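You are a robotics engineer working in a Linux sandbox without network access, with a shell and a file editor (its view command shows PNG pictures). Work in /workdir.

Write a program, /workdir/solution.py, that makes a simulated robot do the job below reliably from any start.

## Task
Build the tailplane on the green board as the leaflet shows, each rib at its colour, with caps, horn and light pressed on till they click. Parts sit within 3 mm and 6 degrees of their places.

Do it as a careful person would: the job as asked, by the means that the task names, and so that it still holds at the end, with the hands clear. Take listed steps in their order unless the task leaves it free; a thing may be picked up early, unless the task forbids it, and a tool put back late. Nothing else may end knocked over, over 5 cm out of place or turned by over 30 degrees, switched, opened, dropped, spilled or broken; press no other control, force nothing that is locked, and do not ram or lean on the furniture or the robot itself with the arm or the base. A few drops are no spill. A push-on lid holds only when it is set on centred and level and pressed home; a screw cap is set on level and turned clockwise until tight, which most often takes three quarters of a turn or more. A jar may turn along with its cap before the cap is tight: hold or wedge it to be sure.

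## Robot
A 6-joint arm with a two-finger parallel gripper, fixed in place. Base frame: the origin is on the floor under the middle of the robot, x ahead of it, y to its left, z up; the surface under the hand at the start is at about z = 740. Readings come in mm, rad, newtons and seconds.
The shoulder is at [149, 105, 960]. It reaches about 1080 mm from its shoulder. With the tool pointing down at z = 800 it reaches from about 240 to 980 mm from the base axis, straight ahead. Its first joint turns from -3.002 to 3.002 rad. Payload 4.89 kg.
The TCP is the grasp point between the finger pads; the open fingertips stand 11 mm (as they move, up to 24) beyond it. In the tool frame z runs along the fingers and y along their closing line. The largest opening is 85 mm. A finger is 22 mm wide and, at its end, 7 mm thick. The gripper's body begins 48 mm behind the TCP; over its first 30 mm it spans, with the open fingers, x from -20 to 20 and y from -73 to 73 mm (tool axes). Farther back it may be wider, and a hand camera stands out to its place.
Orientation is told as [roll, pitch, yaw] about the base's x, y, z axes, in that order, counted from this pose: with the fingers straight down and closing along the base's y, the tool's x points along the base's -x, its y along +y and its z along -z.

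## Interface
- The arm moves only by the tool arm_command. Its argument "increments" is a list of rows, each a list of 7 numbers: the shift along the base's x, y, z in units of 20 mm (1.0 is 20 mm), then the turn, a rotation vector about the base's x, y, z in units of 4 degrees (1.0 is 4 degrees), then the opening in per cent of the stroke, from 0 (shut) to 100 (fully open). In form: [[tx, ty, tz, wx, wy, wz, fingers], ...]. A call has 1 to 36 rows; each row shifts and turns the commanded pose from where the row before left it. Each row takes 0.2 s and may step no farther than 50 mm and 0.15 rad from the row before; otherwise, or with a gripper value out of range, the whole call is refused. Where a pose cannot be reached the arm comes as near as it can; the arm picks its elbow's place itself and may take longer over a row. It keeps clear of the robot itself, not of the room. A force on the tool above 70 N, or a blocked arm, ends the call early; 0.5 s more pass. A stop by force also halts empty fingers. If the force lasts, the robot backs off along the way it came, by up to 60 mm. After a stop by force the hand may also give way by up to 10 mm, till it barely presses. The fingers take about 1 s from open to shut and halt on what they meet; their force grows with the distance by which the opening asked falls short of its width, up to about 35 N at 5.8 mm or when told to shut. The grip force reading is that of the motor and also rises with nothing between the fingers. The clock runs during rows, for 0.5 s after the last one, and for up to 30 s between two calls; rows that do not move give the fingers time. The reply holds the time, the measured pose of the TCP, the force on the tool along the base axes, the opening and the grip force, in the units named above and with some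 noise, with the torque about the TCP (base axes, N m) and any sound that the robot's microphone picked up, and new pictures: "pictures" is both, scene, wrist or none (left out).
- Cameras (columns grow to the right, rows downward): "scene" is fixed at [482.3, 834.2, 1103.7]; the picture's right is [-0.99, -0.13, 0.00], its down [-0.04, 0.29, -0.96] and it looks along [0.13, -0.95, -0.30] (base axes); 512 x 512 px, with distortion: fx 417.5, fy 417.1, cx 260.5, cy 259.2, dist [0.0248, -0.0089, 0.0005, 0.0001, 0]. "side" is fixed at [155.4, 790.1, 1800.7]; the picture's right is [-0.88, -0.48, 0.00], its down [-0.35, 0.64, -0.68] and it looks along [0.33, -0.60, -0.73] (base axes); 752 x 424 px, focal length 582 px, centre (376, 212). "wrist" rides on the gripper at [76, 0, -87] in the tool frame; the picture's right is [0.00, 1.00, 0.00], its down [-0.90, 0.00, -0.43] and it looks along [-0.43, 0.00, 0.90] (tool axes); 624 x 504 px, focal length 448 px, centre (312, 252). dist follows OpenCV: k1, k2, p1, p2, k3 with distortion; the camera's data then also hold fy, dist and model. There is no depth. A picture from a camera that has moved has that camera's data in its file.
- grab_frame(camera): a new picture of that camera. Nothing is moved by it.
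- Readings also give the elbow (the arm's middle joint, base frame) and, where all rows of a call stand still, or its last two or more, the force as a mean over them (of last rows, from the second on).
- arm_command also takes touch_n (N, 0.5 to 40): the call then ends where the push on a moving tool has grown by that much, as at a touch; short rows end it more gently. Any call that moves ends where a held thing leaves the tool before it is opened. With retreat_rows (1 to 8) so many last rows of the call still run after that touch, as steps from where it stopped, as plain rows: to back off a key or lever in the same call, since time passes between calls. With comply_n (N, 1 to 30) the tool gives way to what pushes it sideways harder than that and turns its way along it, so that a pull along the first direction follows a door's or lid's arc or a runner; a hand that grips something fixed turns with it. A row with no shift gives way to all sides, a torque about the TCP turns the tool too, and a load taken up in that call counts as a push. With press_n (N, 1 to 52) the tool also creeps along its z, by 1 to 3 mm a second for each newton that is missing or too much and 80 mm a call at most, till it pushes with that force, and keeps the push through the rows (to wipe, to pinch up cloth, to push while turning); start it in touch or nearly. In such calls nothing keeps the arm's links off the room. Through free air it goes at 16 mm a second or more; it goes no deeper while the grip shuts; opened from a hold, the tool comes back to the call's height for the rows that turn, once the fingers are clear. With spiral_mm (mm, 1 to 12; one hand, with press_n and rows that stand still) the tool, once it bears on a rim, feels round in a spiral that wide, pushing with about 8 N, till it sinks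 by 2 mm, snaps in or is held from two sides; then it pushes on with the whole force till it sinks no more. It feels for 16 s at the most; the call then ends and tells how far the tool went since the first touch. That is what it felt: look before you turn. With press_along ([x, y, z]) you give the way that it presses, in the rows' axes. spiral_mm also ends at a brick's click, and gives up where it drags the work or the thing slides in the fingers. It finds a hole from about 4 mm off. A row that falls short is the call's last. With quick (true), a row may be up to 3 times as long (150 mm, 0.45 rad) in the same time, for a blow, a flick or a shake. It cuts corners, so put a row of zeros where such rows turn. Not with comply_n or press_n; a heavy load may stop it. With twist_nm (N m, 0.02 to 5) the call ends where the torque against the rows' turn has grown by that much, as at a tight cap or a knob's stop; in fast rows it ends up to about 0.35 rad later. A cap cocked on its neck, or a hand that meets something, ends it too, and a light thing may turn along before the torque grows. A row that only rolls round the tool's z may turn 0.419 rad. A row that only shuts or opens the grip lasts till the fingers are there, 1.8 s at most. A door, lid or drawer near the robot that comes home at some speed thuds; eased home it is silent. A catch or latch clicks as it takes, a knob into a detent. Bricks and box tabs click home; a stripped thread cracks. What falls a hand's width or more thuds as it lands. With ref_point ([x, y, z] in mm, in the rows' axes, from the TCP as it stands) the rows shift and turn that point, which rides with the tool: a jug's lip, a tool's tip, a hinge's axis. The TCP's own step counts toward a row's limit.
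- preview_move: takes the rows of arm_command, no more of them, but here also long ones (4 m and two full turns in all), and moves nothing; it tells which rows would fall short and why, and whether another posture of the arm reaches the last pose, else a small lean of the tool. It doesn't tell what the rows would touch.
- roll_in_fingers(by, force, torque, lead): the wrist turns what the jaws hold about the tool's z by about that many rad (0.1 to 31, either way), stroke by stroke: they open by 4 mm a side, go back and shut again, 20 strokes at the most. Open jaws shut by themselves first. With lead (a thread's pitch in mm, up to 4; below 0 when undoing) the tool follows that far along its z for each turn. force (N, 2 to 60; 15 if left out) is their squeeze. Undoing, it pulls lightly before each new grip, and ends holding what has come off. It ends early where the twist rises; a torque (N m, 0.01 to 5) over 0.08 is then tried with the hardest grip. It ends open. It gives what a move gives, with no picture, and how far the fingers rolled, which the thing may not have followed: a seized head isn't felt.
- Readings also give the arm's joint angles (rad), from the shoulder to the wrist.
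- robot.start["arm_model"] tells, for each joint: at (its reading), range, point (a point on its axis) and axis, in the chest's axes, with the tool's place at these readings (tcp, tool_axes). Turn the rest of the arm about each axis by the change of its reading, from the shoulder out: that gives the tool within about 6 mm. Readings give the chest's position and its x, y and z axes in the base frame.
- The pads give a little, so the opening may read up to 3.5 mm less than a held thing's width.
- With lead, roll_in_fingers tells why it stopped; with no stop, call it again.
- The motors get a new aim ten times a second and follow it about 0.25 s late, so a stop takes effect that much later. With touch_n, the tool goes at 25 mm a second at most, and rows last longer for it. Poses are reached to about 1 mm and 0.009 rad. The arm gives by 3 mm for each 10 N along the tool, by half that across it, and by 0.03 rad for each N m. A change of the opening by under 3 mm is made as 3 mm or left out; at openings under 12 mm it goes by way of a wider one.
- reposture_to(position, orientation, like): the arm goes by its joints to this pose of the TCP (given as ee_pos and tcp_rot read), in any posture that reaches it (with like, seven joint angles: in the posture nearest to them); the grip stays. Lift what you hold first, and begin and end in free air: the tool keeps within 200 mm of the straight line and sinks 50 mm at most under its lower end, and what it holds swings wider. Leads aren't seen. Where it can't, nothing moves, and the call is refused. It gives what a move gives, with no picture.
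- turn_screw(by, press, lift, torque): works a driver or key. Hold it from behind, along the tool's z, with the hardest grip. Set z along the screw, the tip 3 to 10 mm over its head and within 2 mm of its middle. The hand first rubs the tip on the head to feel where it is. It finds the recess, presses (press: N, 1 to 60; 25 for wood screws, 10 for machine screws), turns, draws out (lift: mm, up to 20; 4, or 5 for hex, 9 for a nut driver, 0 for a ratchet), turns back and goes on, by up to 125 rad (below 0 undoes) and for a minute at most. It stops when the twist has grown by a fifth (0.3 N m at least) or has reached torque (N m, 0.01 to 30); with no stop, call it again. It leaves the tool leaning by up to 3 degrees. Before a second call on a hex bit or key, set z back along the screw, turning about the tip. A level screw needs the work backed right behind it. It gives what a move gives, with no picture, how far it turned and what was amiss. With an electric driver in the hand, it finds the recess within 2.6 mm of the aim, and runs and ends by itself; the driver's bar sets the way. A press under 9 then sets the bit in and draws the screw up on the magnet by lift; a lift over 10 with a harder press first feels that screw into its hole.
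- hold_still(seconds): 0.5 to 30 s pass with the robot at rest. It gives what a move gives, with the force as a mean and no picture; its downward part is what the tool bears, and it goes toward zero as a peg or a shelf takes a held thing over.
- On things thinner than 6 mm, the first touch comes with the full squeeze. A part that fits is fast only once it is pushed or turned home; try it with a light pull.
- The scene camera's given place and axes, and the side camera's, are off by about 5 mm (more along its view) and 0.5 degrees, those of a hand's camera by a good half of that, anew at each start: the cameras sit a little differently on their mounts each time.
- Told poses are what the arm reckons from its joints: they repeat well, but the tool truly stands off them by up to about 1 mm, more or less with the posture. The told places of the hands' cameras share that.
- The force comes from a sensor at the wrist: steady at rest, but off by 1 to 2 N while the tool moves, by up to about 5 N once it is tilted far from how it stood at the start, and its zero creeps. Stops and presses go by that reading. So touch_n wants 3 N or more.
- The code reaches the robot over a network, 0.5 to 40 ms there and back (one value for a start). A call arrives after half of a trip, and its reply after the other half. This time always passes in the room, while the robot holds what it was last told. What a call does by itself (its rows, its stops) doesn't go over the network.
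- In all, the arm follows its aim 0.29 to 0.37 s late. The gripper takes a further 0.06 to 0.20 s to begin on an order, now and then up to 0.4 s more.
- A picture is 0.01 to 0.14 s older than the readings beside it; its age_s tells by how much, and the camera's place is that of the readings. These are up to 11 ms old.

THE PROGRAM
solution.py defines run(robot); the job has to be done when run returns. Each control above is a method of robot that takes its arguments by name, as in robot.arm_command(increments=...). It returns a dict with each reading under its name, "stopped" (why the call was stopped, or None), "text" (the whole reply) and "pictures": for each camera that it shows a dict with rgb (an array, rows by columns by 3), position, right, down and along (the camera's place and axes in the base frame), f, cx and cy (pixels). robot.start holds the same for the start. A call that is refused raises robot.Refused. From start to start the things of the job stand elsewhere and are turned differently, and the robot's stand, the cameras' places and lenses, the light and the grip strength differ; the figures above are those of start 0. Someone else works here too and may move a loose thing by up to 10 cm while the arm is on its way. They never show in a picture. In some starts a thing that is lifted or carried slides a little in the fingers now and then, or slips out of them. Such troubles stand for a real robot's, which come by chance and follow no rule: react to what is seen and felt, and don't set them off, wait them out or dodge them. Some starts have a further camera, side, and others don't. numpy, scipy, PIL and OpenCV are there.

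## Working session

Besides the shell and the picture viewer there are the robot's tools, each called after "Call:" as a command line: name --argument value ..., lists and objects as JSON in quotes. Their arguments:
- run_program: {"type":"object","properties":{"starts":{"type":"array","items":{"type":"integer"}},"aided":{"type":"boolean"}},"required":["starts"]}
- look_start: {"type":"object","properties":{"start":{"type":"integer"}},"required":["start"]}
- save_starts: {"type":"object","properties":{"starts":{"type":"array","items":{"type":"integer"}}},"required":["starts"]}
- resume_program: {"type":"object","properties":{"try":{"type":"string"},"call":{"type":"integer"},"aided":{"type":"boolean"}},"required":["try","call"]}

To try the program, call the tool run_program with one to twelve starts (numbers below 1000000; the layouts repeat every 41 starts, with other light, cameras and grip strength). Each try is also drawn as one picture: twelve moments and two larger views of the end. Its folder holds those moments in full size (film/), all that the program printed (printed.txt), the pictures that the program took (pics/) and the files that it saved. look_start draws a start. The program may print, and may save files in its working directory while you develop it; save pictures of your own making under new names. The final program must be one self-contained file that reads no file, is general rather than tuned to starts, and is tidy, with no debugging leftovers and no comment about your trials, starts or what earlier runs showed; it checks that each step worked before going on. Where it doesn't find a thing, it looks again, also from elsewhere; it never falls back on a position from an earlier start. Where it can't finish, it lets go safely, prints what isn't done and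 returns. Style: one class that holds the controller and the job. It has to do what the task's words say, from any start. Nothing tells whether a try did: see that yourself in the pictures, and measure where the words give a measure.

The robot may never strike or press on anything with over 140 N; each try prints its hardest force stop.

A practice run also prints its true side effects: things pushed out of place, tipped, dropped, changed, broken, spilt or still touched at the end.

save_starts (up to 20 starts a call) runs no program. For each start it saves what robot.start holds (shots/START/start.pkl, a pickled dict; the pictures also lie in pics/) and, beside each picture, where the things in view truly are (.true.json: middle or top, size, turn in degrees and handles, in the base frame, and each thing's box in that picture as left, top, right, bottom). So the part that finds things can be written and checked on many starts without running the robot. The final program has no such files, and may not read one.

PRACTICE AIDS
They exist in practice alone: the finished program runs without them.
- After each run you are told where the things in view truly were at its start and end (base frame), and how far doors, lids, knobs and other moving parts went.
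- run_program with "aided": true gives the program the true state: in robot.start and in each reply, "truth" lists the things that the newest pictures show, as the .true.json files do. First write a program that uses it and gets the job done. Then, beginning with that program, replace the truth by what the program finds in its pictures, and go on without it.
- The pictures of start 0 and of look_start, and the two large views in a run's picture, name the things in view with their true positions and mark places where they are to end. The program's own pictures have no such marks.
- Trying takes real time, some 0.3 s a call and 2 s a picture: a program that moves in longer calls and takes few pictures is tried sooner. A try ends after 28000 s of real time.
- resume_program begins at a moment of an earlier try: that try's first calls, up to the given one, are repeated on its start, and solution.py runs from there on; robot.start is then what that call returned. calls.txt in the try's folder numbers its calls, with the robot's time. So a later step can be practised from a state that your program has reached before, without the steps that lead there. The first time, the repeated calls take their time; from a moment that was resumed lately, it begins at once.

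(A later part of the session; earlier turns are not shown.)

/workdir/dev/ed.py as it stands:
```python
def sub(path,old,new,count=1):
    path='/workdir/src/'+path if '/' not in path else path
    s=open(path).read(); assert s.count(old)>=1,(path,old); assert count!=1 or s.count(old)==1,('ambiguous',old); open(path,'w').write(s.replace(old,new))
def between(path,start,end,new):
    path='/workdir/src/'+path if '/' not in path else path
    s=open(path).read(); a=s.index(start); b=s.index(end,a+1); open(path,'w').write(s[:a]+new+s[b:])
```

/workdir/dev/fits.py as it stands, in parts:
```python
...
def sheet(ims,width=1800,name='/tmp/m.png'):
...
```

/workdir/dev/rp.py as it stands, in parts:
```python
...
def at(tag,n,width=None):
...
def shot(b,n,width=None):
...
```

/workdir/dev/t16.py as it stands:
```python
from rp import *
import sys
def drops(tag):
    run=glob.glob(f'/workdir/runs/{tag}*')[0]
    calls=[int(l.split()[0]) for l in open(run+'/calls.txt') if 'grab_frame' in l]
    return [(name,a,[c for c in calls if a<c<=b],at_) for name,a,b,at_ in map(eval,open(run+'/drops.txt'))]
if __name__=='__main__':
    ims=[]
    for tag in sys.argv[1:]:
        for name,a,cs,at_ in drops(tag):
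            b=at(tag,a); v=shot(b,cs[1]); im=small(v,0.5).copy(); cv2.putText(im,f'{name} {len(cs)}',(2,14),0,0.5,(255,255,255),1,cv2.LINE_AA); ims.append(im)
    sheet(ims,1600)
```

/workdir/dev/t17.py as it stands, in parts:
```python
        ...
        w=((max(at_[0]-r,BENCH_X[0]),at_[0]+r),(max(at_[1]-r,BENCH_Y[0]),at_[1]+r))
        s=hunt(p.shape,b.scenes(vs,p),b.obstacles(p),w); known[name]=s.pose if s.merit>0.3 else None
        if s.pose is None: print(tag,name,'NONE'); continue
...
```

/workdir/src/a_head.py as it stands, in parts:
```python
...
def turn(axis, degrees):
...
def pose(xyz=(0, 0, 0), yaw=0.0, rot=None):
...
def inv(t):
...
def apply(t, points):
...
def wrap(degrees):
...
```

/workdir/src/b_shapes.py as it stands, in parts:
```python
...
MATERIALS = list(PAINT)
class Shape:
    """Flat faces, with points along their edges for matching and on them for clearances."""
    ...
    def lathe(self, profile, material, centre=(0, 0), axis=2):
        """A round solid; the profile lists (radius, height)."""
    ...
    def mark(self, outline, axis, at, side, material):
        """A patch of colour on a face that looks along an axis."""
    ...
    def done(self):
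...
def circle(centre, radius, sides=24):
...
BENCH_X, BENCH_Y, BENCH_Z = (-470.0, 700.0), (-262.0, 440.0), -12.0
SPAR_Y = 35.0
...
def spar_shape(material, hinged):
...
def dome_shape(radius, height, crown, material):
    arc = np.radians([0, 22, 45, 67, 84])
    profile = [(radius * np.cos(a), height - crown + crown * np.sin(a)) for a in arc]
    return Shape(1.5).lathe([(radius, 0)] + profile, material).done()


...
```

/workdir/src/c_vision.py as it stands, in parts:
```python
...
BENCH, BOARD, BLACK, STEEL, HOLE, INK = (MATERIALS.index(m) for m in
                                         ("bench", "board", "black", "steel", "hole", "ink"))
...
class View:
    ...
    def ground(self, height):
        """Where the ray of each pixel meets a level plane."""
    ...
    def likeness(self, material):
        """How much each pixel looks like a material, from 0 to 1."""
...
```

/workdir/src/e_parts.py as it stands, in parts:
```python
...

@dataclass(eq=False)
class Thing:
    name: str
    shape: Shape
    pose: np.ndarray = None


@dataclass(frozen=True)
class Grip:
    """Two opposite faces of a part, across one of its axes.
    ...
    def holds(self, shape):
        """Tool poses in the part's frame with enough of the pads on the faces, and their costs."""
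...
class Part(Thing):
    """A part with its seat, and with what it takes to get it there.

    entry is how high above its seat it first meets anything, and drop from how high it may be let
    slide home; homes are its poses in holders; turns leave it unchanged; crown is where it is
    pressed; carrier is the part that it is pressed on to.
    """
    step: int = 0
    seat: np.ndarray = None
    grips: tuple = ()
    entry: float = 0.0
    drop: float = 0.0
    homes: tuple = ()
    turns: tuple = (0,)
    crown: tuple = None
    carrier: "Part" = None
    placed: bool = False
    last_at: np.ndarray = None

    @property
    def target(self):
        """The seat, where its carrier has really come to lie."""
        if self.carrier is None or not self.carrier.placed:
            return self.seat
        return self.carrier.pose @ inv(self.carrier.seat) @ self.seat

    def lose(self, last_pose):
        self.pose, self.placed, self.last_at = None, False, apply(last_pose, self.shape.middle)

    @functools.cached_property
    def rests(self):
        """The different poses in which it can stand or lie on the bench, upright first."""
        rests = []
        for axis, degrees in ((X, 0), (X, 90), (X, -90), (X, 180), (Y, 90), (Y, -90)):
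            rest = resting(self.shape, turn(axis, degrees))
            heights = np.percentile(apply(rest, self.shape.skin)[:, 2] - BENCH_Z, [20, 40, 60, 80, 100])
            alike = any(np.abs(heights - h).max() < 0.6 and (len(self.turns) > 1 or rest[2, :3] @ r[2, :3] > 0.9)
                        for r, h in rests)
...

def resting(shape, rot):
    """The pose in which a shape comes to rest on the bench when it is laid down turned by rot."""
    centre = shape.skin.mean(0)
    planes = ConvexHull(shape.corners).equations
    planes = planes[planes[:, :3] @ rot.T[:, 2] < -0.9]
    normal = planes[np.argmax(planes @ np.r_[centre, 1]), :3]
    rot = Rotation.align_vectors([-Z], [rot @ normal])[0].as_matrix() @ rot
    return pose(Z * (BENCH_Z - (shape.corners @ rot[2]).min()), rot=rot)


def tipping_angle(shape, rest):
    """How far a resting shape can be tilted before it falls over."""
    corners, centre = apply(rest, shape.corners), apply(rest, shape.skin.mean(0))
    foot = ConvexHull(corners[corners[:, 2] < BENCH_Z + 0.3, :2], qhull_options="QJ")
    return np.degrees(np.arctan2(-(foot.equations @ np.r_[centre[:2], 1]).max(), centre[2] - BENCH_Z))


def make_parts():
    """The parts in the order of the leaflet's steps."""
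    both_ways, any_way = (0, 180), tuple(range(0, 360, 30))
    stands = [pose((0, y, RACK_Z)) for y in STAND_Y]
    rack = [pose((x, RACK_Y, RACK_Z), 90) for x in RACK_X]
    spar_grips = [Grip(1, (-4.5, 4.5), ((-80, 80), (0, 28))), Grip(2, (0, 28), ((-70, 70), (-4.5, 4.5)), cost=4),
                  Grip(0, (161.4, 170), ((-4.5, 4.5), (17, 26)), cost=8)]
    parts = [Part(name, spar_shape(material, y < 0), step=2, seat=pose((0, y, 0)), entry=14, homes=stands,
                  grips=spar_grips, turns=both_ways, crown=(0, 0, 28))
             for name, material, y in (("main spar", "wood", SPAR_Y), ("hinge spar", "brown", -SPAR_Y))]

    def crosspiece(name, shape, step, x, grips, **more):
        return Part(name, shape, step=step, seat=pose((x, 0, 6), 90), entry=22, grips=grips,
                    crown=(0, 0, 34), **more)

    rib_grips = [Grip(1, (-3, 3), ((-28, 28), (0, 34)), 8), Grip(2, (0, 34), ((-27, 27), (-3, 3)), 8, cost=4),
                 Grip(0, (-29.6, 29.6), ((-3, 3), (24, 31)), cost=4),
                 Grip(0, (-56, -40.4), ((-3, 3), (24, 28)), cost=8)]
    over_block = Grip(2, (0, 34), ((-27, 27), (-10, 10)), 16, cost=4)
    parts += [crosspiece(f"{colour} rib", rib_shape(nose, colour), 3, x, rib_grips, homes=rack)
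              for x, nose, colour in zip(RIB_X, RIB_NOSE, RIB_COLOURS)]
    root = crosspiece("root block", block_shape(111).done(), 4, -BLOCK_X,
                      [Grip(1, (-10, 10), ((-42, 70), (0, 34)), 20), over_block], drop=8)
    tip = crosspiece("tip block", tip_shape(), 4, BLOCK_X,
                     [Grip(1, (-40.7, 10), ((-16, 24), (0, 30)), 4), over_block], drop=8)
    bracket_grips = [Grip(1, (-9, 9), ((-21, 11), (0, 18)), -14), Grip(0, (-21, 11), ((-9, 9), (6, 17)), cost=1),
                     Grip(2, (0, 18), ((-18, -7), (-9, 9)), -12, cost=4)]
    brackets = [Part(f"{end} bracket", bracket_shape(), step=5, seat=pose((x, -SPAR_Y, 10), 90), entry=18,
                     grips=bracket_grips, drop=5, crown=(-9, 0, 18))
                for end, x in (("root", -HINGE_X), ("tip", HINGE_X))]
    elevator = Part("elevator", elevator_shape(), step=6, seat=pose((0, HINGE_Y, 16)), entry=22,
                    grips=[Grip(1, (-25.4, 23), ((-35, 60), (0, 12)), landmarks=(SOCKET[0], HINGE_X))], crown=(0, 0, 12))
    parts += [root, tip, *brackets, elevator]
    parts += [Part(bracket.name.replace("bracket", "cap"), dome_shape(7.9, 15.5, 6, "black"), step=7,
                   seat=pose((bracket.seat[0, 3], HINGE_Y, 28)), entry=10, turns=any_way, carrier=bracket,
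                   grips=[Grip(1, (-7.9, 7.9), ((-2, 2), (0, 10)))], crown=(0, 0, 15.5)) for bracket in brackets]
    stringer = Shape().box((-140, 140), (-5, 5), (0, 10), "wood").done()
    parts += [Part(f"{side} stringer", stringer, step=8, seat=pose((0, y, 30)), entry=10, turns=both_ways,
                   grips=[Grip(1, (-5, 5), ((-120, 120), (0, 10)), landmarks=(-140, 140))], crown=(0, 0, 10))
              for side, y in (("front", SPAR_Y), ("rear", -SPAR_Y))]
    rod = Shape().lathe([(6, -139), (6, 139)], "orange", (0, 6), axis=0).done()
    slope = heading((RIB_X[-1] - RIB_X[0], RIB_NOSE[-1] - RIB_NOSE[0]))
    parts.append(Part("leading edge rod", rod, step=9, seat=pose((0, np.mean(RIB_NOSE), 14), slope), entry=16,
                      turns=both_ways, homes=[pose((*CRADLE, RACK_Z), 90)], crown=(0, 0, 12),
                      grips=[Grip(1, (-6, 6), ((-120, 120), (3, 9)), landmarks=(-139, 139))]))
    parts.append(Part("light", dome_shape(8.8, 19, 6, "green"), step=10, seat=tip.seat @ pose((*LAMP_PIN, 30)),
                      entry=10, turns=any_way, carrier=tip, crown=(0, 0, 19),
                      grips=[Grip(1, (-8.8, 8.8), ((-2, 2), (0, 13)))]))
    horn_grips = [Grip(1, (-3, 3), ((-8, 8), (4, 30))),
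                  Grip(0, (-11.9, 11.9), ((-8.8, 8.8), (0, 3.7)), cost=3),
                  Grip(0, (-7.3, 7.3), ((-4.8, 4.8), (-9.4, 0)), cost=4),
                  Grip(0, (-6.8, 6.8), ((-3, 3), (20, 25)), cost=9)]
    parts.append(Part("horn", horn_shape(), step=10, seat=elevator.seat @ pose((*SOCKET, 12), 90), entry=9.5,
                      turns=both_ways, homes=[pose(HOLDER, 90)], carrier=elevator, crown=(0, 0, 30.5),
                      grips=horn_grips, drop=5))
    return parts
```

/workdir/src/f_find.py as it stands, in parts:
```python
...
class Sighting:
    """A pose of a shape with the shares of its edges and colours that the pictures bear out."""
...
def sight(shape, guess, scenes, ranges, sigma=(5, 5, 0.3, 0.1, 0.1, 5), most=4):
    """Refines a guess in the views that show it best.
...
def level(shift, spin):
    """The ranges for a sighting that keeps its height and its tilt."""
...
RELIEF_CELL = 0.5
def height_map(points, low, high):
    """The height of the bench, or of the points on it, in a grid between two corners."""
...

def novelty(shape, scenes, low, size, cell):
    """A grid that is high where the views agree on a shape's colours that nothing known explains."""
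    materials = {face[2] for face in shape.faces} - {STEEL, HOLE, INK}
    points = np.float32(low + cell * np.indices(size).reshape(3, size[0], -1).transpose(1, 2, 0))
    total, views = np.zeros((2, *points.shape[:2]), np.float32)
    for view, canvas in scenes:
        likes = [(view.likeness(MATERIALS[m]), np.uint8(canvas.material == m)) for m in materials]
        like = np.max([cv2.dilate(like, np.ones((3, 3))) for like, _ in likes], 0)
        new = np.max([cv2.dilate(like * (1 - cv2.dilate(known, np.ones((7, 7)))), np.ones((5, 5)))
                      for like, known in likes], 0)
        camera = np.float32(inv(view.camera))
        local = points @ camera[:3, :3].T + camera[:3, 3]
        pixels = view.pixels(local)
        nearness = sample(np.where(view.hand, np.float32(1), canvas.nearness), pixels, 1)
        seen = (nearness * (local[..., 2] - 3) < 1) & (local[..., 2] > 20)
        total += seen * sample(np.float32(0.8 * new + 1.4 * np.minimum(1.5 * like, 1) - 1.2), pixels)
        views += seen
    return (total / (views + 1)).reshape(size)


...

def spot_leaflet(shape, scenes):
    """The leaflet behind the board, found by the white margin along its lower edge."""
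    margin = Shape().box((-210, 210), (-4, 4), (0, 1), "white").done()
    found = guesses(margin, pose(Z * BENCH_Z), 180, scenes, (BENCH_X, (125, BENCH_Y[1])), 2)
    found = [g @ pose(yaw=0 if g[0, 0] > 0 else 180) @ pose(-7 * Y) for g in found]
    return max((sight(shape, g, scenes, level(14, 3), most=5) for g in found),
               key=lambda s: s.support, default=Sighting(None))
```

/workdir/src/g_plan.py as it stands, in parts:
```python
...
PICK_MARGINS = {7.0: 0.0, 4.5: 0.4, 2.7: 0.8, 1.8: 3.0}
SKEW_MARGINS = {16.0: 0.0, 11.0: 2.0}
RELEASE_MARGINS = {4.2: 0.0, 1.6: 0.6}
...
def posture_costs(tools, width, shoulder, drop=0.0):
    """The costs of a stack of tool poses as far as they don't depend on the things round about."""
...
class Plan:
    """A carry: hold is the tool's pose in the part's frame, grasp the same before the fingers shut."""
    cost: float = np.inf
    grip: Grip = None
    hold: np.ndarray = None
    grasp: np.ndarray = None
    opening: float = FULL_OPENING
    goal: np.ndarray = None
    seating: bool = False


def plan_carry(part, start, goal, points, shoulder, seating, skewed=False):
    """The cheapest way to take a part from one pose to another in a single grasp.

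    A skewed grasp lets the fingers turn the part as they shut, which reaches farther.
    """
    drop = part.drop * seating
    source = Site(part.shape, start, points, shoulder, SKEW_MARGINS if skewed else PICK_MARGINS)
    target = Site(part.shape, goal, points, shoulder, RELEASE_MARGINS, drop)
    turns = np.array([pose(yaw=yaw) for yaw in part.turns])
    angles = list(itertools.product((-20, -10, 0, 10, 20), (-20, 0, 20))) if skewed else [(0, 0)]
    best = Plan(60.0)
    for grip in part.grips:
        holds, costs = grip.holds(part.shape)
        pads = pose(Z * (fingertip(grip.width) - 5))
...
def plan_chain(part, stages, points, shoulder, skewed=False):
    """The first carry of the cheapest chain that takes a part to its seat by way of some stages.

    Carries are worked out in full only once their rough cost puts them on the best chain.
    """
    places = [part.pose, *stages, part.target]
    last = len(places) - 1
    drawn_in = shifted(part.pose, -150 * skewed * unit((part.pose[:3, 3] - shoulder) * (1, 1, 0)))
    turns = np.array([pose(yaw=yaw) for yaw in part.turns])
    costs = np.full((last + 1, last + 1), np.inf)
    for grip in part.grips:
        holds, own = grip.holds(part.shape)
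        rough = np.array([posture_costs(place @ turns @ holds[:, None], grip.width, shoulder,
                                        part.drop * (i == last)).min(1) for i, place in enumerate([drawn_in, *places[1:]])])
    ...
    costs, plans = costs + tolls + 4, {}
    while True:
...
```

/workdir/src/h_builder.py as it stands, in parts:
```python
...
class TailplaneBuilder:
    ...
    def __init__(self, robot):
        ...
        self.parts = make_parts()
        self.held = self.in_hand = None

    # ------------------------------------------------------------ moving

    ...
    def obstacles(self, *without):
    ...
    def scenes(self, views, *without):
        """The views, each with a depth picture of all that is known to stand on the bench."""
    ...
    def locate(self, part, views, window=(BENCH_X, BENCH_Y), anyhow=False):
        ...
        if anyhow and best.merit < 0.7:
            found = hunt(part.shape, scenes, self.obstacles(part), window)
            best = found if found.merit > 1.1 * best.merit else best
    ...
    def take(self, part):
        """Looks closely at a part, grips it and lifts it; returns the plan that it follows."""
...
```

View /tmp/m.png

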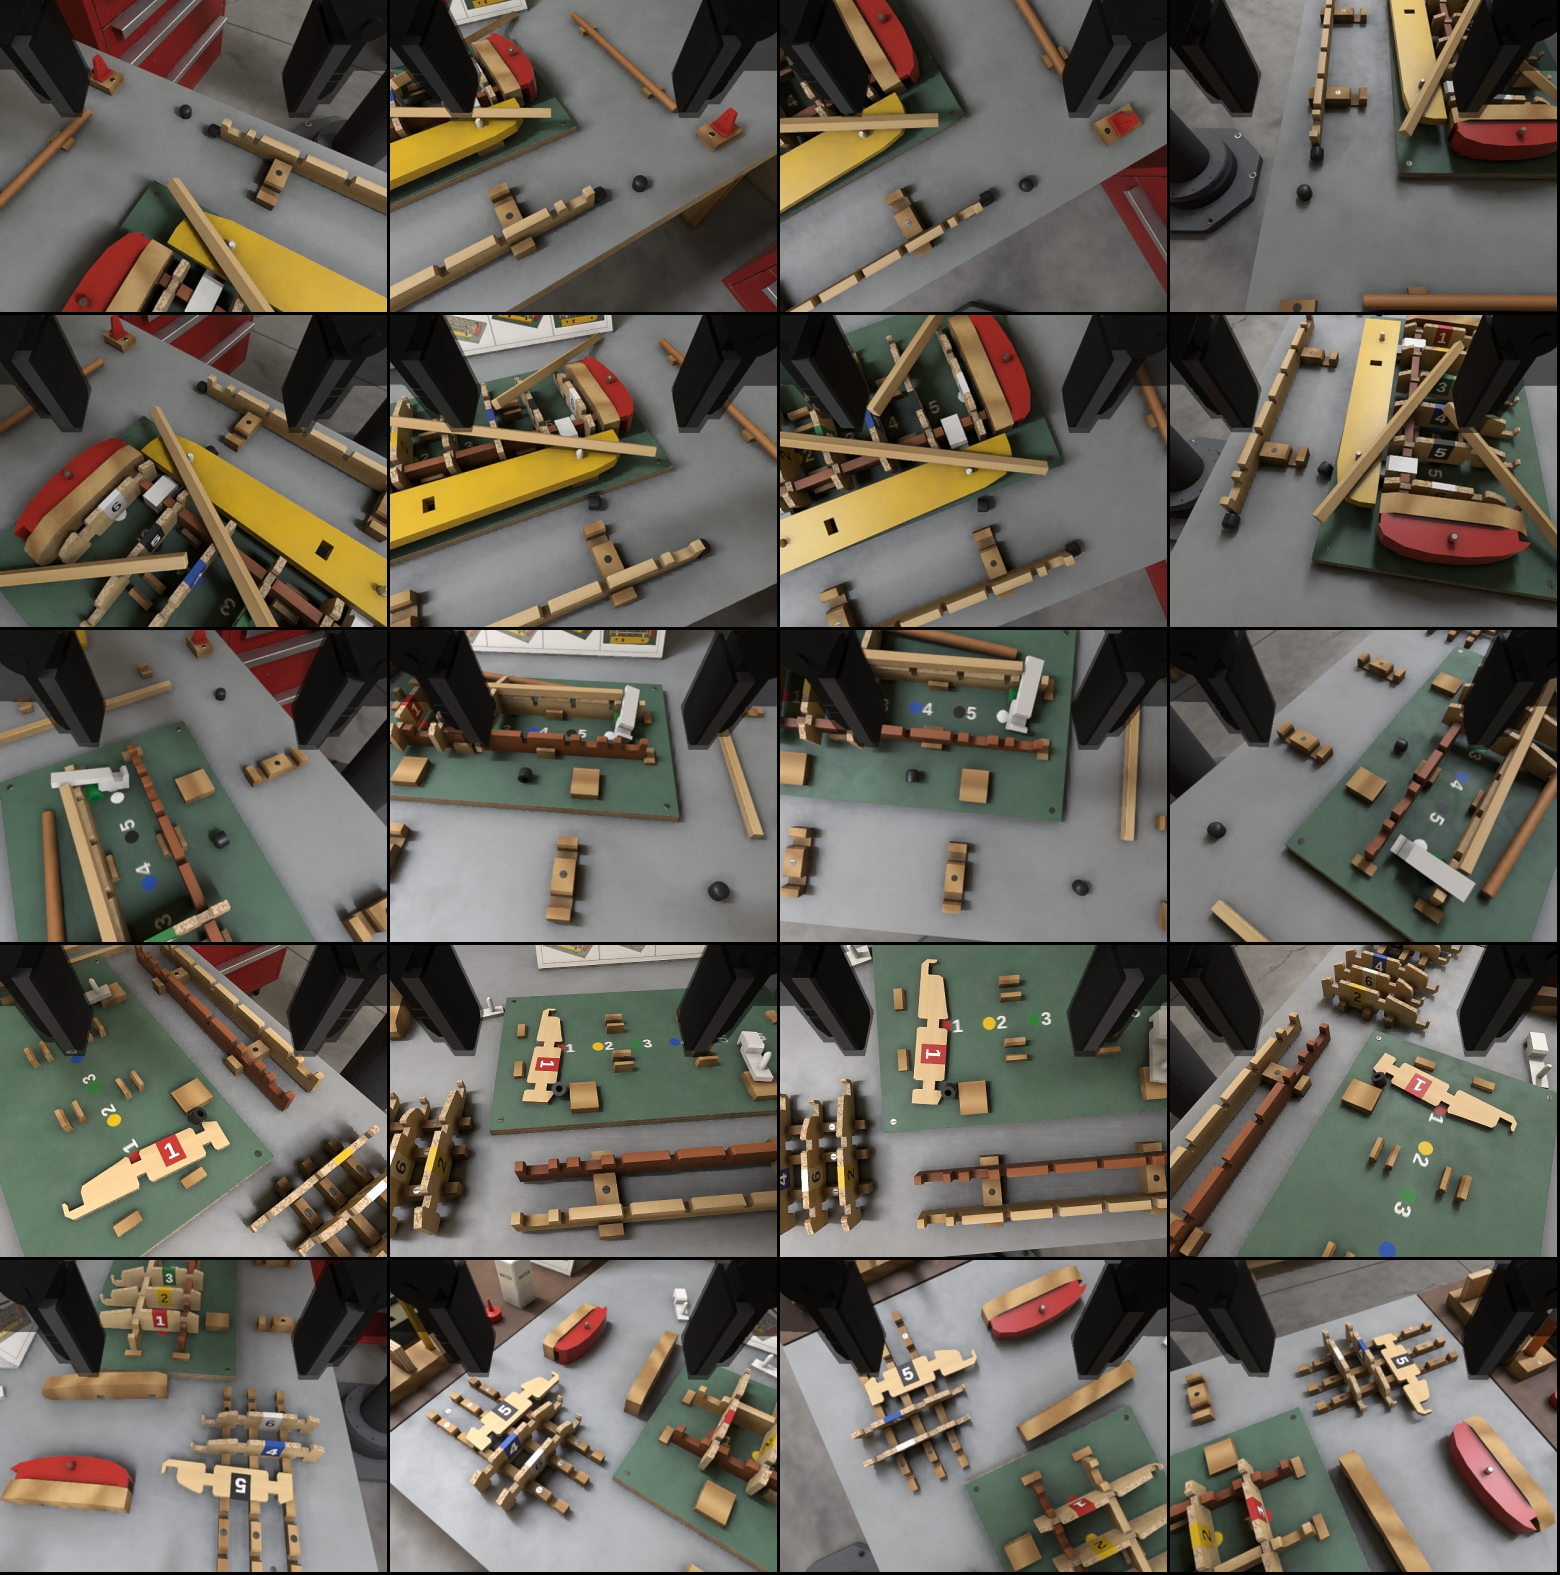

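```bash
cd /workdir/dev && python - <<'E'
from ed import *
between('f_find.py','def novelty(','def spot_leaflet','''class Clues:
    """What one view shows of a shape's colours and of edges that nothing known explains."""

    def __init__(self, shape, view, canvas):
        self.view, self.camera = view, np.float32(inv(view.camera))
        self.nearness = np.where(view.hand, np.float32(1), canvas.nearness)
        materials = {face[2] for face in shape.faces} - {STEEL, HOLE, INK}
        likes = [(view.likeness(MATERIALS[m]), np.uint8(canvas.material == m)) for m in materials]
        like = np.max([grown(like, 1) for like, _ in likes], 0)
        new = np.max([grown(like * (1 - grown(known, 3)), 2) for like, known in likes], 0)
        self.colour = np.float32(0.8 * new + 1.4 * np.minimum(1.5 * like, 1) - 1.2)
        slopes = np.array(view.slopes(1)) * np.float32([1, 2, 2])
        steepest = np.square(slopes).sum(0).argmax(-1)[None, ..., None]
        gx, gy = np.take_along_axis(slopes, steepest, -1)[..., 0]
        edges = (cv2.Canny(np.int16(1000 * gx), np.int16(1000 * gy), 50, 110, L2gradient=True) > 0) & ~view.hand
        drawn = np.float32(canvas.material + 16.0 * canvas.owner + 0.02 * canvas.light)
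        edges &= (grown(drawn, 2) + grown(-drawn, 2) < 0.9) & (grown(like, 3) > 0.3)
        slant = np.degrees(np.arctan2(gx, -gy))
        self.distances = np.array([
            cv2.distanceTransform(np.uint8(~edges | (np.abs(wrap(2 * (slant - angle))) > 45)), cv2.DIST_L2, 3)
            for angle in np.arange(0, 180, 15)])

    def look_up(self, x, y, z):
        """The pixel numbers of points in the camera's frame, and whether the view can show them."""
        view, depth = self.view, np.maximum(z, 20)
        col, row = (np.int32(a / depth * np.float32(f) + np.float32(c + 0.5))
                    for a, f, c in zip((x, y), view.focal, view.centre))
        within = (col >= 0) & (col < view.size[1]) & (row >= 0) & (row < view.size[0]) & (z > 20)
        cells = (row * view.size[1] + col) * within
        return cells, within & (self.nearness.take(cells) * (z - 3) < 1)

    def edge_fit(self, shape, ids, rots, origins, slack):
        """For many poses, how much of some edge points lies on edges, and how much could."""
        rots = self.camera[:3, :3] @ rots
        origins = np.float32(apply(self.camera, origins))
        points, tangents = np.float32(shape.points[ids]), np.float32(shape.tangents[ids])
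        x, y, z = (rots[:, i] @ points.T + origins[:, i:i + 1] for i in range(3))
        tx, ty, tz = (rots[:, i] @ tangents.T for i in range(3))
        eyes = -np.einsum("pij,pi->pj", rots, origins)
        one, two = (eyes @ np.float32(n[ids].T) > np.sum(n[ids] * points, 1) for n in (shape.side1, shape.side2))
        cells, seen = self.look_up(x, y, z)
        dx, dy = tx - tz * x / z, ty - tz * y / z
        weights = (np.float32(one != two) + np.float32(0.3 * shape.sharp[ids]) * (one & two)) * np.hypot(dx, dy) * seen
        bins = np.int32(np.arctan2(dy, dx) * np.float32(12 / np.pi) + np.float32(24.5)) % 12
        fit = np.maximum(1 - self.distances.take(bins * self.nearness.size + cells) / np.float32(slack), 0)
        return (weights * fit).sum(1), weights.sum(1)


def grown(image, pixels):
    return cv2.dilate(image, np.ones((2 * pixels + 1,) * 2))


def novelty(clues, low, size, cell):
    """A grid that is high where the views agree on a shape's colours."""
    points = np.float32(low + cell * np.indices(size).reshape(3, -1).T)
    total, views = np.zeros((2, len(points)), np.float32)
    for clue in clues:
        cells, seen = clue.look_up(*(clue.camera[:3, :3] @ points.T + clue.camera[:3, 3:]))
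        total += seen * clue.colour.take(cells)
        views += seen
    return (total / (views + 1)).reshape(size)


def hunt(shape, scenes, points, window, rng):
    """The best sighting of a shape that has fallen on to some points, in whatever pose.

    Random poses are let down till they touch; those that best fit colours and edges are varied further.
    """
    cell = 2.0 if shape.length < 100 else 3.0
    low, high = np.array([*window, (BENCH_Z, 100)], float).T
    size = np.ceil((high - low) / cell).astype(int)
    clues = [Clues(shape, *scene) for scene in scenes]
    fine = novelty(clues, low, size, cell)
    coarse = gaussian_filter(np.maximum(fine, 0), min(5, 0.1 * shape.length) / cell)
    seeds = low + cell * np.argwhere((coarse > 0.25 * coarse.max()) & (fine > 0.15))
    if not len(seeds):
        return Sighting(None)
    floor = cv2.erode(height_map(points, low, high), np.ones((5, 5)))
    telling = shape.lengths * np.where(shape.sharp, 1, 0.5)
    ids = rng.choice(len(telling), min(int(110 + 0.4 * shape.length), len(telling)), False, telling / telling.sum())
    marks = np.float32(shape.points[ids] - shape.middle)
    levers = np.sqrt(np.square(marks).mean(0).sum() - np.square(marks).mean(0))

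    def let_down(rots, spots, sharpness):
        x, y, z = np.moveaxis(rots @ marks.T, 1, 0)
        x, y = x + np.float32(spots[:, :1] - low[0]), y + np.float32(spots[:, 1:2] - low[1])
        under = floor.take(np.ravel_multi_index([np.int32(a / RELIEF_CELL) for a in (x, y)], floor.shape, "clip"))
        spots = np.c_[spots[:, :2], (under - z).max(1)]
        cells = [np.int32(a / cell + 0.5) for a in (x, y, z + spots[:, 2:] - BENCH_Z)]
        grid = np.float32(sharpness * fine + 2 * (1 - sharpness) * coarse)
        scores = 0.4 * grid.take(np.ravel_multi_index(cells, size, "clip")).mean(1) - 0.001 * spots[:, 2]
        good = np.argsort(-scores)[:6000]
        fit, most = np.sum([clue.edge_fit(shape, ids, rots[good], spots[good] - rots[good] @ shape.middle,
                                          12 - 9 * sharpness) for clue in clues], 0)
        scores[good] += fit / (most + 0.3 * len(ids))
        return spots, scores

    count = 40000
    rolls = np.where(rng.random(count) < 0.5, rng.uniform(0, 360, count), 90 * rng.integers(4, size=count))
    pitches = rng.normal(0, 3500 / shape.length, count) * rng.random(count)
    rots = Rotation.from_euler("xyz", np.c_[rolls, pitches, rng.uniform(0, 360, count)], degrees=True)
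    spots = rng.choice(seeds, count) + rots.apply(X) * rng.normal(0, 0.12 * shape.length, (count, 1))
    for sharpness in np.linspace(0, 1, 20):
        matrices = np.float32(rots.as_matrix())
        spots, scores = let_down(matrices, spots, sharpness)
        order = np.argsort(-scores)
        places = np.round(spots[order, :2] / (10 + 0.1 * shape.length))
        best = order[np.sort(np.unique(np.c_[places, np.round(1.5 * matrices[order].reshape(-1, 9))],
                                       axis=0, return_index=True)[1])[:250]]
        found = [pose(spots[i], rot=matrices[i]) @ pose(-shape.middle) for i in best]
        parents = np.repeat(best, 32)
        steps = np.exp(rng.uniform(-1, 2.5 - sharpness, (len(parents), 1))) * (np.arange(len(parents)) % 32 > 0)[:, None]
        quarters = rng.integers(1, 4, steps.shape) * (rng.random(steps.shape) < 0.15) * (steps > 0)
        flips = np.pi / 2 * quarters * np.eye(3)[rng.integers(3, size=len(parents))]
        swings = 0.5 * steps / levers * rng.normal(size=flips.shape)
        rots = rots[parents] * Rotation.from_rotvec(flips) * Rotation.from_rotvec(swings)
        spots = spots[parents] + 0.7 * steps * rng.normal(size=flips.shape)
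    distinct = []
    for guess in found:
        if len(distinct) < 10 and all(np.percentile(tree.query(apply(guess, marks + shape.middle))[0], 92) > 2.2
                                      for _, tree in distinct):
            distinct.append((guess, KDTree(apply(guess, shape.skin))))
    swing = np.minimum(np.degrees(2.5 / levers), 15)
    return max((sight(shape, guess, scenes, (3, 3, 3, swing[0], *[min(swing[1:])] * 2), (3, 3, 2, 8, 4, 6))
                for guess, _ in distinct), key=lambda s: s.merit)


''')
sub('h_builder.py','self.obstacles(part), window)','self.obstacles(part), window, self.rng)')
sub('h_builder.py','        self.held = self.in_hand = None\n','        self.held = self.in_hand = None\n        self.rng = np.random.default_rng(0)\n')
sub('/workdir/dev/t17.py','b.obstacles(p),w)','b.obstacles(p),w,b.rng)')
E
printf "('white rib', 164, 173, [-231.0, -102.0, 97.0])\n('white rib', 191, 200, [-231.0, -102.0, 97.0])\n" > ../runs/016_start2/drops.txt
printf "('root bracket', 212, 221, [-155.0, -38.0, 94.0])\n" > ../runs/016_start0/drops.txt
export OMP_NUM_THREADS=1 OPENBLAS_NUM_THREADS=1; (timeout 570 python t17.py . 015_start10 016_start2 016_start0 > /tmp/o4.txt 2>&1 &) ; timeout 570 python t17.py . 015_start9 015_start4; sleep 5; cat /tmp/o4.txt
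```

```text
start9 red rib           sup 0.72 col 1.00 [-142.   -6.    4.] up [0.   1.   0.02] 10s
start9 tip bracket       sup 0.88 col 1.00 [107. -45.  20.] up [-0.17 -0.05  0.98] 9s
start9 root cap          sup 0.74 col 1.00 [-127.  -74.    8.] up [ 0.15  0.53 -0.83] 4s
start9 elevator          sup 0.79 col 1.00 [ 84. -15.  20.] up [-0.06  0.01  1.  ] 10s
start9 root block        sup 0.82 col 1.00 [-391.  134.   -2.] up [0. 1. 0.] 10s
start9 horn              sup 0.82 col 1.00 [ 181. -223.   -2.] up [-0.97  0.01 -0.25] 8s
start9 green rib         sup 0.79 col 1.00 [-397. -110.   19.] up [0.   0.01 1.  ] 9s
start9 light             sup 0.87 col 1.00 [200. -27.   9.] up [-0.74 -0.67  0.11] 6s
start9 tip block         sup 0.68 col 1.00 [ 8. 72. 25.] up [-0.01 -1.   -0.01] 10s
start9 hinge spar        sup 0.74 col 1.00 [ -6. -13.  25.] up [-0.09  0.97 -0.24] 12s
start9 root bracket      sup 0.88 col 1.00 [-252.  113.   -3.] up [-0.    1.    0.01] 9s
start9 main spar         sup 0.72 col 1.00 [ 1. -2. 40.] up [-0.09  0.92  0.38] 12s
start9 leading edge rod  sup 0.82 col 1.00 [375. -21.  -6.] up [-0.    0.21  0.98] 11s
start9 front stringer    sup 0.68 col 1.00 [276.  25.  -3.] up [-0.   -0.18  0.98] 11s
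start9 rear stringer     sup 0.56 col 1.00 [ 38. -38.  32.] up [-0.01  1.    0.05] 10s
start4 front stringer    sup 0.67 col 1.00 [136.  91.  23.] up [-0.2   0.57 -0.8 ] 11s
start4 rear stringer     sup 0.65 col 1.00 [ 52. -48.  41.] up [ 0.06 -0.68 -0.73] 10s
start4 root cap          sup 0.78 col 1.00 [ 179. -209.   -4.] up [-0.94 -0.29 -0.17] 5s
start4 tip cap           sup 0.55 col 1.00 [ 102. -126.   -4.] up [0.11 0.99 0.01] 5s
start4 horn              sup 0.68 col 1.00 [ 220. -186.   -4.] up [ 0.12  0.96 -0.24] 8s
start4 leading edge rod  sup 0.73 col 1.00 [171. 104.  24.] up [ 0.22 -0.36 -0.91] 11s
start4 light             sup 0.90 col 1.00 [553. -87.  -3.] up [0.92 0.34 0.19] 5s
start10 black rib         sup 0.28 col 0.84 [-532. -134.   29.] up [-0.59  0.02 -0.81] 10s
start10 light             sup 0.65 col 1.00 [138.  18.   9.] up [-0.79 -0.61 -0.03] 6s
start10 root block        sup 0.77 col 1.00 [-262.   65.    0.] up [-0.   -1.    0.04] 9s
start10 root cap          sup 0.73 col 1.00 [ 233. -189.   -4.] up [0.1  0.05 0.99] 4s
start10 horn              sup 0.45 col 1.00 [ 352. -212.   18.] up [ 0.02 -0.01  1.  ] 8s
start10 leading edge rod  sup 0.72 col 1.00 [-1. 85. 16.] up [-0.06  0.37 -0.93] 11s
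start10 tip bracket       sup 0.56 col 0.80 [145.  19.  19.] up [-0.26  0.36 -0.9 ] 9s
start10 elevator          sup 0.75 col 1.00 [487. 102.  -3.] up [-0.01 -0.05  1.  ] 10s
start10 front stringer    sup 0.60 col 1.00 [ 0. 38. 38.] up [-0.01 -0.15  0.99] 10s
start10 tip cap           sup 0.53 col 1.00 [ 33. -79.   8.] up [ 1.   -0.06  0.02] 5s
start10 root bracket      sup 0.68 col 1.00 [-276.  -35.   -1.] up [0.01 1.   0.01] 9s
start10 rear stringer     sup 0.69 col 1.00 [283.   6.  -7.] up [0.   0.06 1.  ] 11s
start10 white rib         sup 0.60 col 0.84 [-99. -48.  35.] up [0.12 0.01 0.99] 10s
start10 blue rib          sup 0.51 col 1.00 [ 0.  5. 41.] up [0.17 0.99 0.02] 10s
start2 white rib         sup 0.80 col 1.00 [-277. -120.    6.] up [ 0.   -1.    0.01] 9s
start2 white rib         sup 0.79 col 1.00 [-277. -120.    6.] up [ 0.   -1.   -0.03] 9s
start0 root bracket      sup 0.89 col 0.81 [-98. -40.  37.] up [ 0.58 -0.77  0.26] 11s
```

```bash
cd /workdir/dev && cat > /tmp/v.py <<'E'
import sys; sys.path.insert(0,'/workdir/dev')
from t16 import *
ims=[]
for tag,nm in (('015_start10','black rib'),):
    for name,a,cs,at_ in drops(tag):
        if name==nm:
            b=at(tag,a); p=b.P[name]
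            for v,c in b.scenes([shot(b,c) for c in cs],p):
                cl=Clues(p.shape,v,c); im=v.rgb[...,::-1].copy(); im[cl.distances.min(0)<0.5]=(255,0,255)
                col=np.uint8(np.clip(128+120*cl.colour,0,255)); col=np.dstack([col]*3); col[c.material==2,0]=0
                ims+=[cv2.resize(i,None,fx=0.62,fy=0.62,interpolation=cv2.INTER_AREA)[::-1,::-1] for i in (im,col)]
sheet(ims,1600)
E
python /tmp/v.py
```

```text
(no output)
```

View /tmp/m.png

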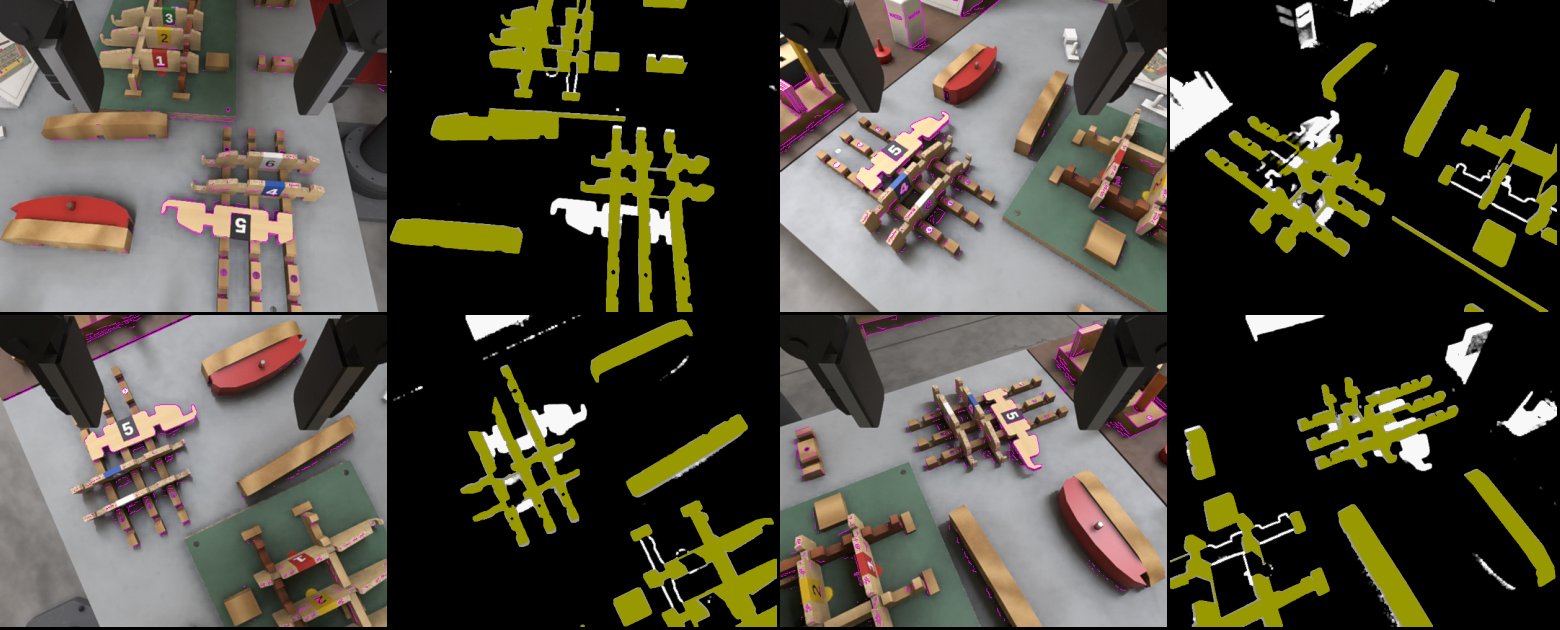

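```bash
cd /workdir/dev && python - <<'E'
from ed import *
sub('f_find.py','''        self.nearness = np.where(view.hand, np.float32(1), canvas.nearness)
''','''        self.nearness = np.where(view.hand, np.float32(1), canvas.nearness)
        x, y, _ = np.moveaxis(view.ground(BENCH_Z + 15), -1, 0)
        on_bench = (x > BENCH_X[0] - 20) & (x < BENCH_X[1]) & (y > BENCH_Y[0] - 25) & (y < BENCH_Y[1])
''')
sub('f_find.py','likes = [(view.likeness(MATERIALS[m]), np.uint8','likes = [(view.likeness(MATERIALS[m]) * on_bench, np.uint8')
sub('f_find.py','spots = spots[parents] + 0.7 * steps * rng.normal(size=flips.shape)','spots = np.clip(spots[parents] + 0.7 * steps * rng.normal(size=flips.shape), low, high)')
E
export OMP_NUM_THREADS=1 OPENBLAS_NUM_THREADS=1;  timeout 570 python t17.py 'rib|cap|tip br|horn' 015_start10 016_start0
```

```text
start10 black rib         sup 0.58 col 1.00 [-356. -103.    6.] up [ 0.01 -1.    0.04] 9s
start10 root cap          sup 0.73 col 1.00 [ 233. -189.   -4.] up [0.1  0.05 0.99] 5s
start10 horn              sup 0.45 col 1.00 [ 352. -212.   18.] up [ 0.02 -0.01  1.  ] 8s
start10 tip bracket       sup 0.56 col 0.80 [145.  19.  19.] up [-0.26  0.36 -0.9 ] 9s
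start10 tip cap           sup 0.56 col 1.00 [ 33. -80.   9.] up [ 0.88  0.31 -0.35] 5s
start10 white rib         sup 0.61 col 0.85 [-99. -48.  35.] up [0.12 0.01 0.99] 10s
start10 blue rib          sup 0.51 col 1.00 [ 0.  5. 42.] up [0.18 0.98 0.04] 9s
```

View /tmp/m_015_start10.png

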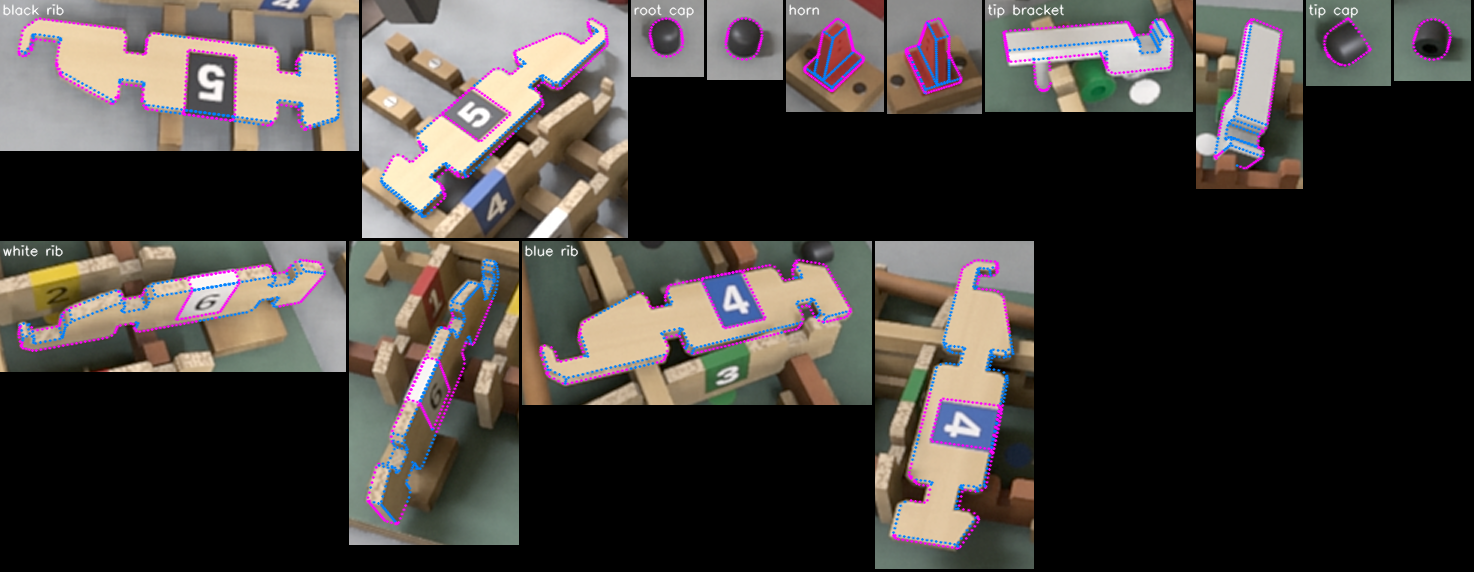

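```bash
cd /workdir/dev && python - <<'E'
from ed import *
# shapes: the hole under the domes
sub('b_shapes.py','''    return Shape(1.5).lathe([(radius, 0)] + profile, material).done()''','''    return Shape(1.5).lathe([(radius, 0)] + profile, material).mark(circle((0, 0), 3.8), 2, 0, -1, "hole").done()''')
# parts
between('e_parts.py','    entry is how high above','    step: int','''    entry is how high above its seat it first meets anything, and drop from how high it may be let
    slide home; homes are its poses in holders; turns about z and spins about its long axis leave
    it unchanged; crown is where it is pressed; carrier is the part that it is pressed on to; walls
    are where it can be stood up when it lies flat.
    """
''')
sub('e_parts.py','''    crown: tuple = None
''','''    spins: tuple = (np.eye(3),)
    walls: tuple = ()
    crown: tuple = None
''')
sub('e_parts.py','''@dataclass(eq=False)
class Part(Thing):''','''@dataclass(eq=False)
class Wall:
    """A low, fixed edge: y points away from it at its foot, and gap is the room a finger needs there."""
    foot: np.ndarray
    gap: float


@dataclass(eq=False)
class Part(Thing):''')
between('e_parts.py','    @functools.cached_property','def resting','''    def righted(self, place):
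        """Of the poses that look just like one, that with z highest and y most level."""
        alike = place @ pose(self.shape.middle) @ [pose(rot=r) for r in self.spins] @ pose(-self.shape.middle)
        return alike[np.argmax(np.round(alike[:, 2, 2] - np.abs(alike[:, 2, 1]), 2))]

    @functools.cached_property
    def rests(self):
        """The different poses in which it can stand or lie on the bench, upright first."""
        rests = []
        for axis, degrees in ((X, 0), (X, 90), (X, -90), (X, 180), (Y, 90), (Y, -90)):
            rest = self.righted(resting(self.shape, turn(axis, degrees)))
            twins = [r @ pose(yaw=yaw) for r in rests for yaw in self.turns]
            if all(rest[2, :3] @ r[2, :3] < 0.9 for r in twins) and tipping_angle(self.shape, rest) > 4:
                rests.append(rest)
        return rests


''')
between('e_parts.py','    spar_grips = [','    def crosspiece','''    round_z = [turn(Z, angle) for angle in range(0, 360, 5)]
    spar_grips = [Grip(1, (-4.5, 4.5), ((-80, 80), (0, 28))), Grip(2, (0, 28), ((-70, 70), (-4.5, 4.5)), cost=4)]
    parts = [Part(name, spar_shape(material, side < 0), step=2, seat=pose((0, side * SPAR_Y, 0)), entry=14,
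                  homes=stands, grips=spar_grips, turns=both_ways, crown=(0, 0, 28),
                  walls=[Wall(pose((0, side * (SPAR_Y - 12), 0), 90 + 90 * side), 3)])
             for name, material, side in (("main spar", "wood", 1), ("hinge spar", "brown", -1))]

''')
between('e_parts.py','    rib_grips = [','    over_block','''    rib_grips = [Grip(1, (-3, 3), ((-28, 28), (0, 34)), 8), Grip(2, (0, 34), ((-27, 27), (-3, 3)), 8, cost=4)]
    stand_sides = [Wall(pose((side * 80, -203, BENCH_Z), side * 90), 19) for side in (-1, 1)]
''')
sub('e_parts.py','3, x, rib_grips, homes=rack)','3, x, rib_grips, homes=rack, walls=stand_sides)')
sub('e_parts.py','''turns=any_way, carrier=bracket,
                   grips=[Grip(1, (-7.9, 7.9), ((-2, 2), (0, 10)))], crown=(0, 0, 15.5)) for bracket in brackets]''','''turns=any_way, spins=round_z,
                   grips=dome_grips(7.9, 15.5), carrier=bracket, crown=(0, 0, 15.5)) for bracket in brackets]''')
sub('e_parts.py','''entry=10, turns=any_way, carrier=tip, crown=(0, 0, 19),
                      grips=[Grip(1, (-8.8, 8.8), ((-2, 2), (0, 13)))]))''','''entry=10, turns=any_way, spins=round_z, grips=dome_grips(8.8, 19), carrier=tip, crown=(0, 0, 19)))''')
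sub('e_parts.py','''def make_parts():''','''def dome_grips(radius, height):
    return [Grip(1, (-radius, radius), ((-2, 2), (0, height - 5.5))), Grip(2, (0, height), ((-3, 3), (-3, 3)), cost=8)]


def make_parts():''')
sub('e_parts.py','''entry=10, turns=both_ways,
                   grips=[Grip(1, (-5, 5)''','''entry=10, turns=both_ways,
                   spins=[turn(X, angle) for angle in range(0, 360, 90)],
                   grips=[Grip(1, (-5, 5)''')
sub('e_parts.py','''crown=(0, 0, 12),
                      grips=[Grip(1, (-6, 6)''','''crown=(0, 0, 12),
                      spins=[turn(X, angle) for angle in range(0, 360, 5)],
                      grips=[Grip(1, (-6, 6)''')
# planner
sub('g_plan.py','SKEW_MARGINS = {16.0: 0.0, 11.0: 2.0}','SKEW_MARGINS = {16.0: 0.0, 11.0: 2.0, 7.0: 5.0, 4.5: 8.0, 2.7: 11.0}')
sub('g_plan.py','''    seating: bool = False


def plan_carry''','''    seating: bool = False
    wall: Wall = None


def harmless_drop(part, goal, seating):
    """From how high a part may be let go over a goal."""
    return part.drop if seating else min(tipping_angle(part.shape, goal) // 8, 5)


def plan_carry''')
sub('g_plan.py','drop = part.drop * seating','drop = harmless_drop(part, goal, seating)')
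sub('g_plan.py','''    costs = np.full((last + 1, last + 1), np.inf)
''','''    drops = [0, *(harmless_drop(part, stage, False) for stage in stages), part.drop]
    costs = np.full((last + 1, last + 1), np.inf)
''')
between('g_plan.py','        rough = np.array([posture_costs(place','    spots = ','''        picks, puts = (np.array([posture_costs(place @ turns @ holds[:, None], grip.width, shoulder, drop * putting).min(1)
                                 for place, drop in zip([drawn_in, *places[1:]], drops)]) for putting in (0, 1))
        costs = np.minimum(costs, [(own + pick + puts).min(1) for pick in picks])
''')
sub('e_parts.py','''    foot = ConvexHull(corners[corners[:, 2] < BENCH_Z + 0.3, :2], qhull_options="QJ")
    return np.degrees(np.arctan2(-(foot.equations @ np.r_[centre[:2], 1]).max(), centre[2] - BENCH_Z))''','''    floor = corners[:, 2].min()
    foot = ConvexHull(corners[corners[:, 2] < floor + 0.3, :2], qhull_options="QJ")
    return np.degrees(np.arctan2(-(foot.equations @ np.r_[centre[:2], 1]).max(), centre[2] - floor))''')
E
python - <<'E'
import sys; sys.path.insert(0,'/workdir/dev')
from lib import *
for p in make_parts():
    print(p.name,[(r[2,:3].round(1).tolist(),round(tipping_angle(p.shape,r))) for r in p.rests])
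E
```

```text
main spar [([0.0, 0.0, 1.0], 18), ([0.0, 1.0, 0.0], 71), ([0.0, 0.0, -1.0], 17)]
hinge spar [([0.0, 0.0, 1.0], 19), ([0.0, 1.0, 0.0], 71), ([0.0, 0.0, -1.0], 16)]
red rib [([0.0, 0.0, 1.0], 11), ([-0.0, 1.0, -0.0], 79), ([-0.0, -1.0, -0.0], 79), ([-0.0, -0.0, -1.0], 9)]
yellow rib [([0.0, 0.0, 1.0], 11), ([-0.0, 1.0, 0.0], 79), ([-0.0, -1.0, 0.0], 79), ([-0.0, -0.0, -1.0], 9)]
green rib [([0.0, 0.0, 1.0], 11), ([-0.0, 1.0, 0.0], 79), ([-0.0, -1.0, 0.0], 79), ([-0.0, -0.0, -1.0], 9)]
blue rib [([0.0, 0.0, 1.0], 11), ([-0.0, 1.0, 0.0], 79), ([-0.0, -1.0, 0.0], 79), ([-0.0, -0.0, -1.0], 9)]
black rib [([0.0, 0.0, 1.0], 11), ([0.0, 1.0, 0.0], 79), ([0.0, -1.0, 0.0], 79), ([0.0, 0.0, -1.0], 9)]
white rib [([0.0, 0.0, 1.0], 11), ([0.0, 1.0, 0.0], 79), ([0.0, -1.0, 0.0], 79), ([0.0, 0.0, -1.0], 9)]
root block [([0.0, 0.0, 1.0], 32), ([0.0, 1.0, 0.0], 57), ([0.0, -1.0, 0.0], 58), ([0.0, 0.0, -1.0], 28), ([1.0, 0.0, 0.0], 7)]
tip block [([0.0, 0.0, 1.0], 53), ([-0.0, 1.0, 0.0], 24), ([0.0, -1.0, 0.0], 37), ([0.0, -0.2, -1.0], 33), ([1.0, 0.0, 0.0], 7)]
root bracket [([0.0, 0.0, 1.0], 47), ([0.0, 1.0, 0.0], 39), ([0.0, -1.0, 0.0], 40), ([-0.2, -0.0, -1.0], 17), ([-1.0, 0.0, 0.0], 13)]
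tip bracket [([0.0, 0.0, 1.0], 47), ([0.0, 1.0, 0.0], 39), ([0.0, -1.0, 0.0], 40), ([-0.2, -0.0, -1.0], 17), ([-1.0, 0.0, 0.0], 13)]
elevator [([0.0, 0.0, 1.0], 76), ([-0.0, 1.0, 0.0], 14), ([0.0, -1.0, 0.0], 14), ([0.0, 0.0, -1.0], 76)]
root cap [([0.0, 0.0, 1.0], 48), ([1.0, -0.0, 0.0], 7), ([-0.2, 0.0, -1.0], 10)]
tip cap [([0.0, 0.0, 1.0], 48), ([1.0, -0.0, 0.0], 7), ([-0.2, 0.0, -1.0], 10)]
front stringer [([0.0, 0.0, 1.0], 45)]
rear stringer [([0.0, 0.0, 1.0], 45)]
leading edge rod [([0.0, 0.0, 1.0], 8)]
light [([0.0, 0.0, 1.0], 45), ([1.0, 0.0, -0.0], 7), ([-0.2, -0.0, -1.0], 9)]
horn [([0.0, 0.0, 1.0], 17), ([0.0, 1.0, -0.2], 30), ([0.0, 0.0, -1.0], 7), ([-1.0, 0.0, -0.2], 28)]
```

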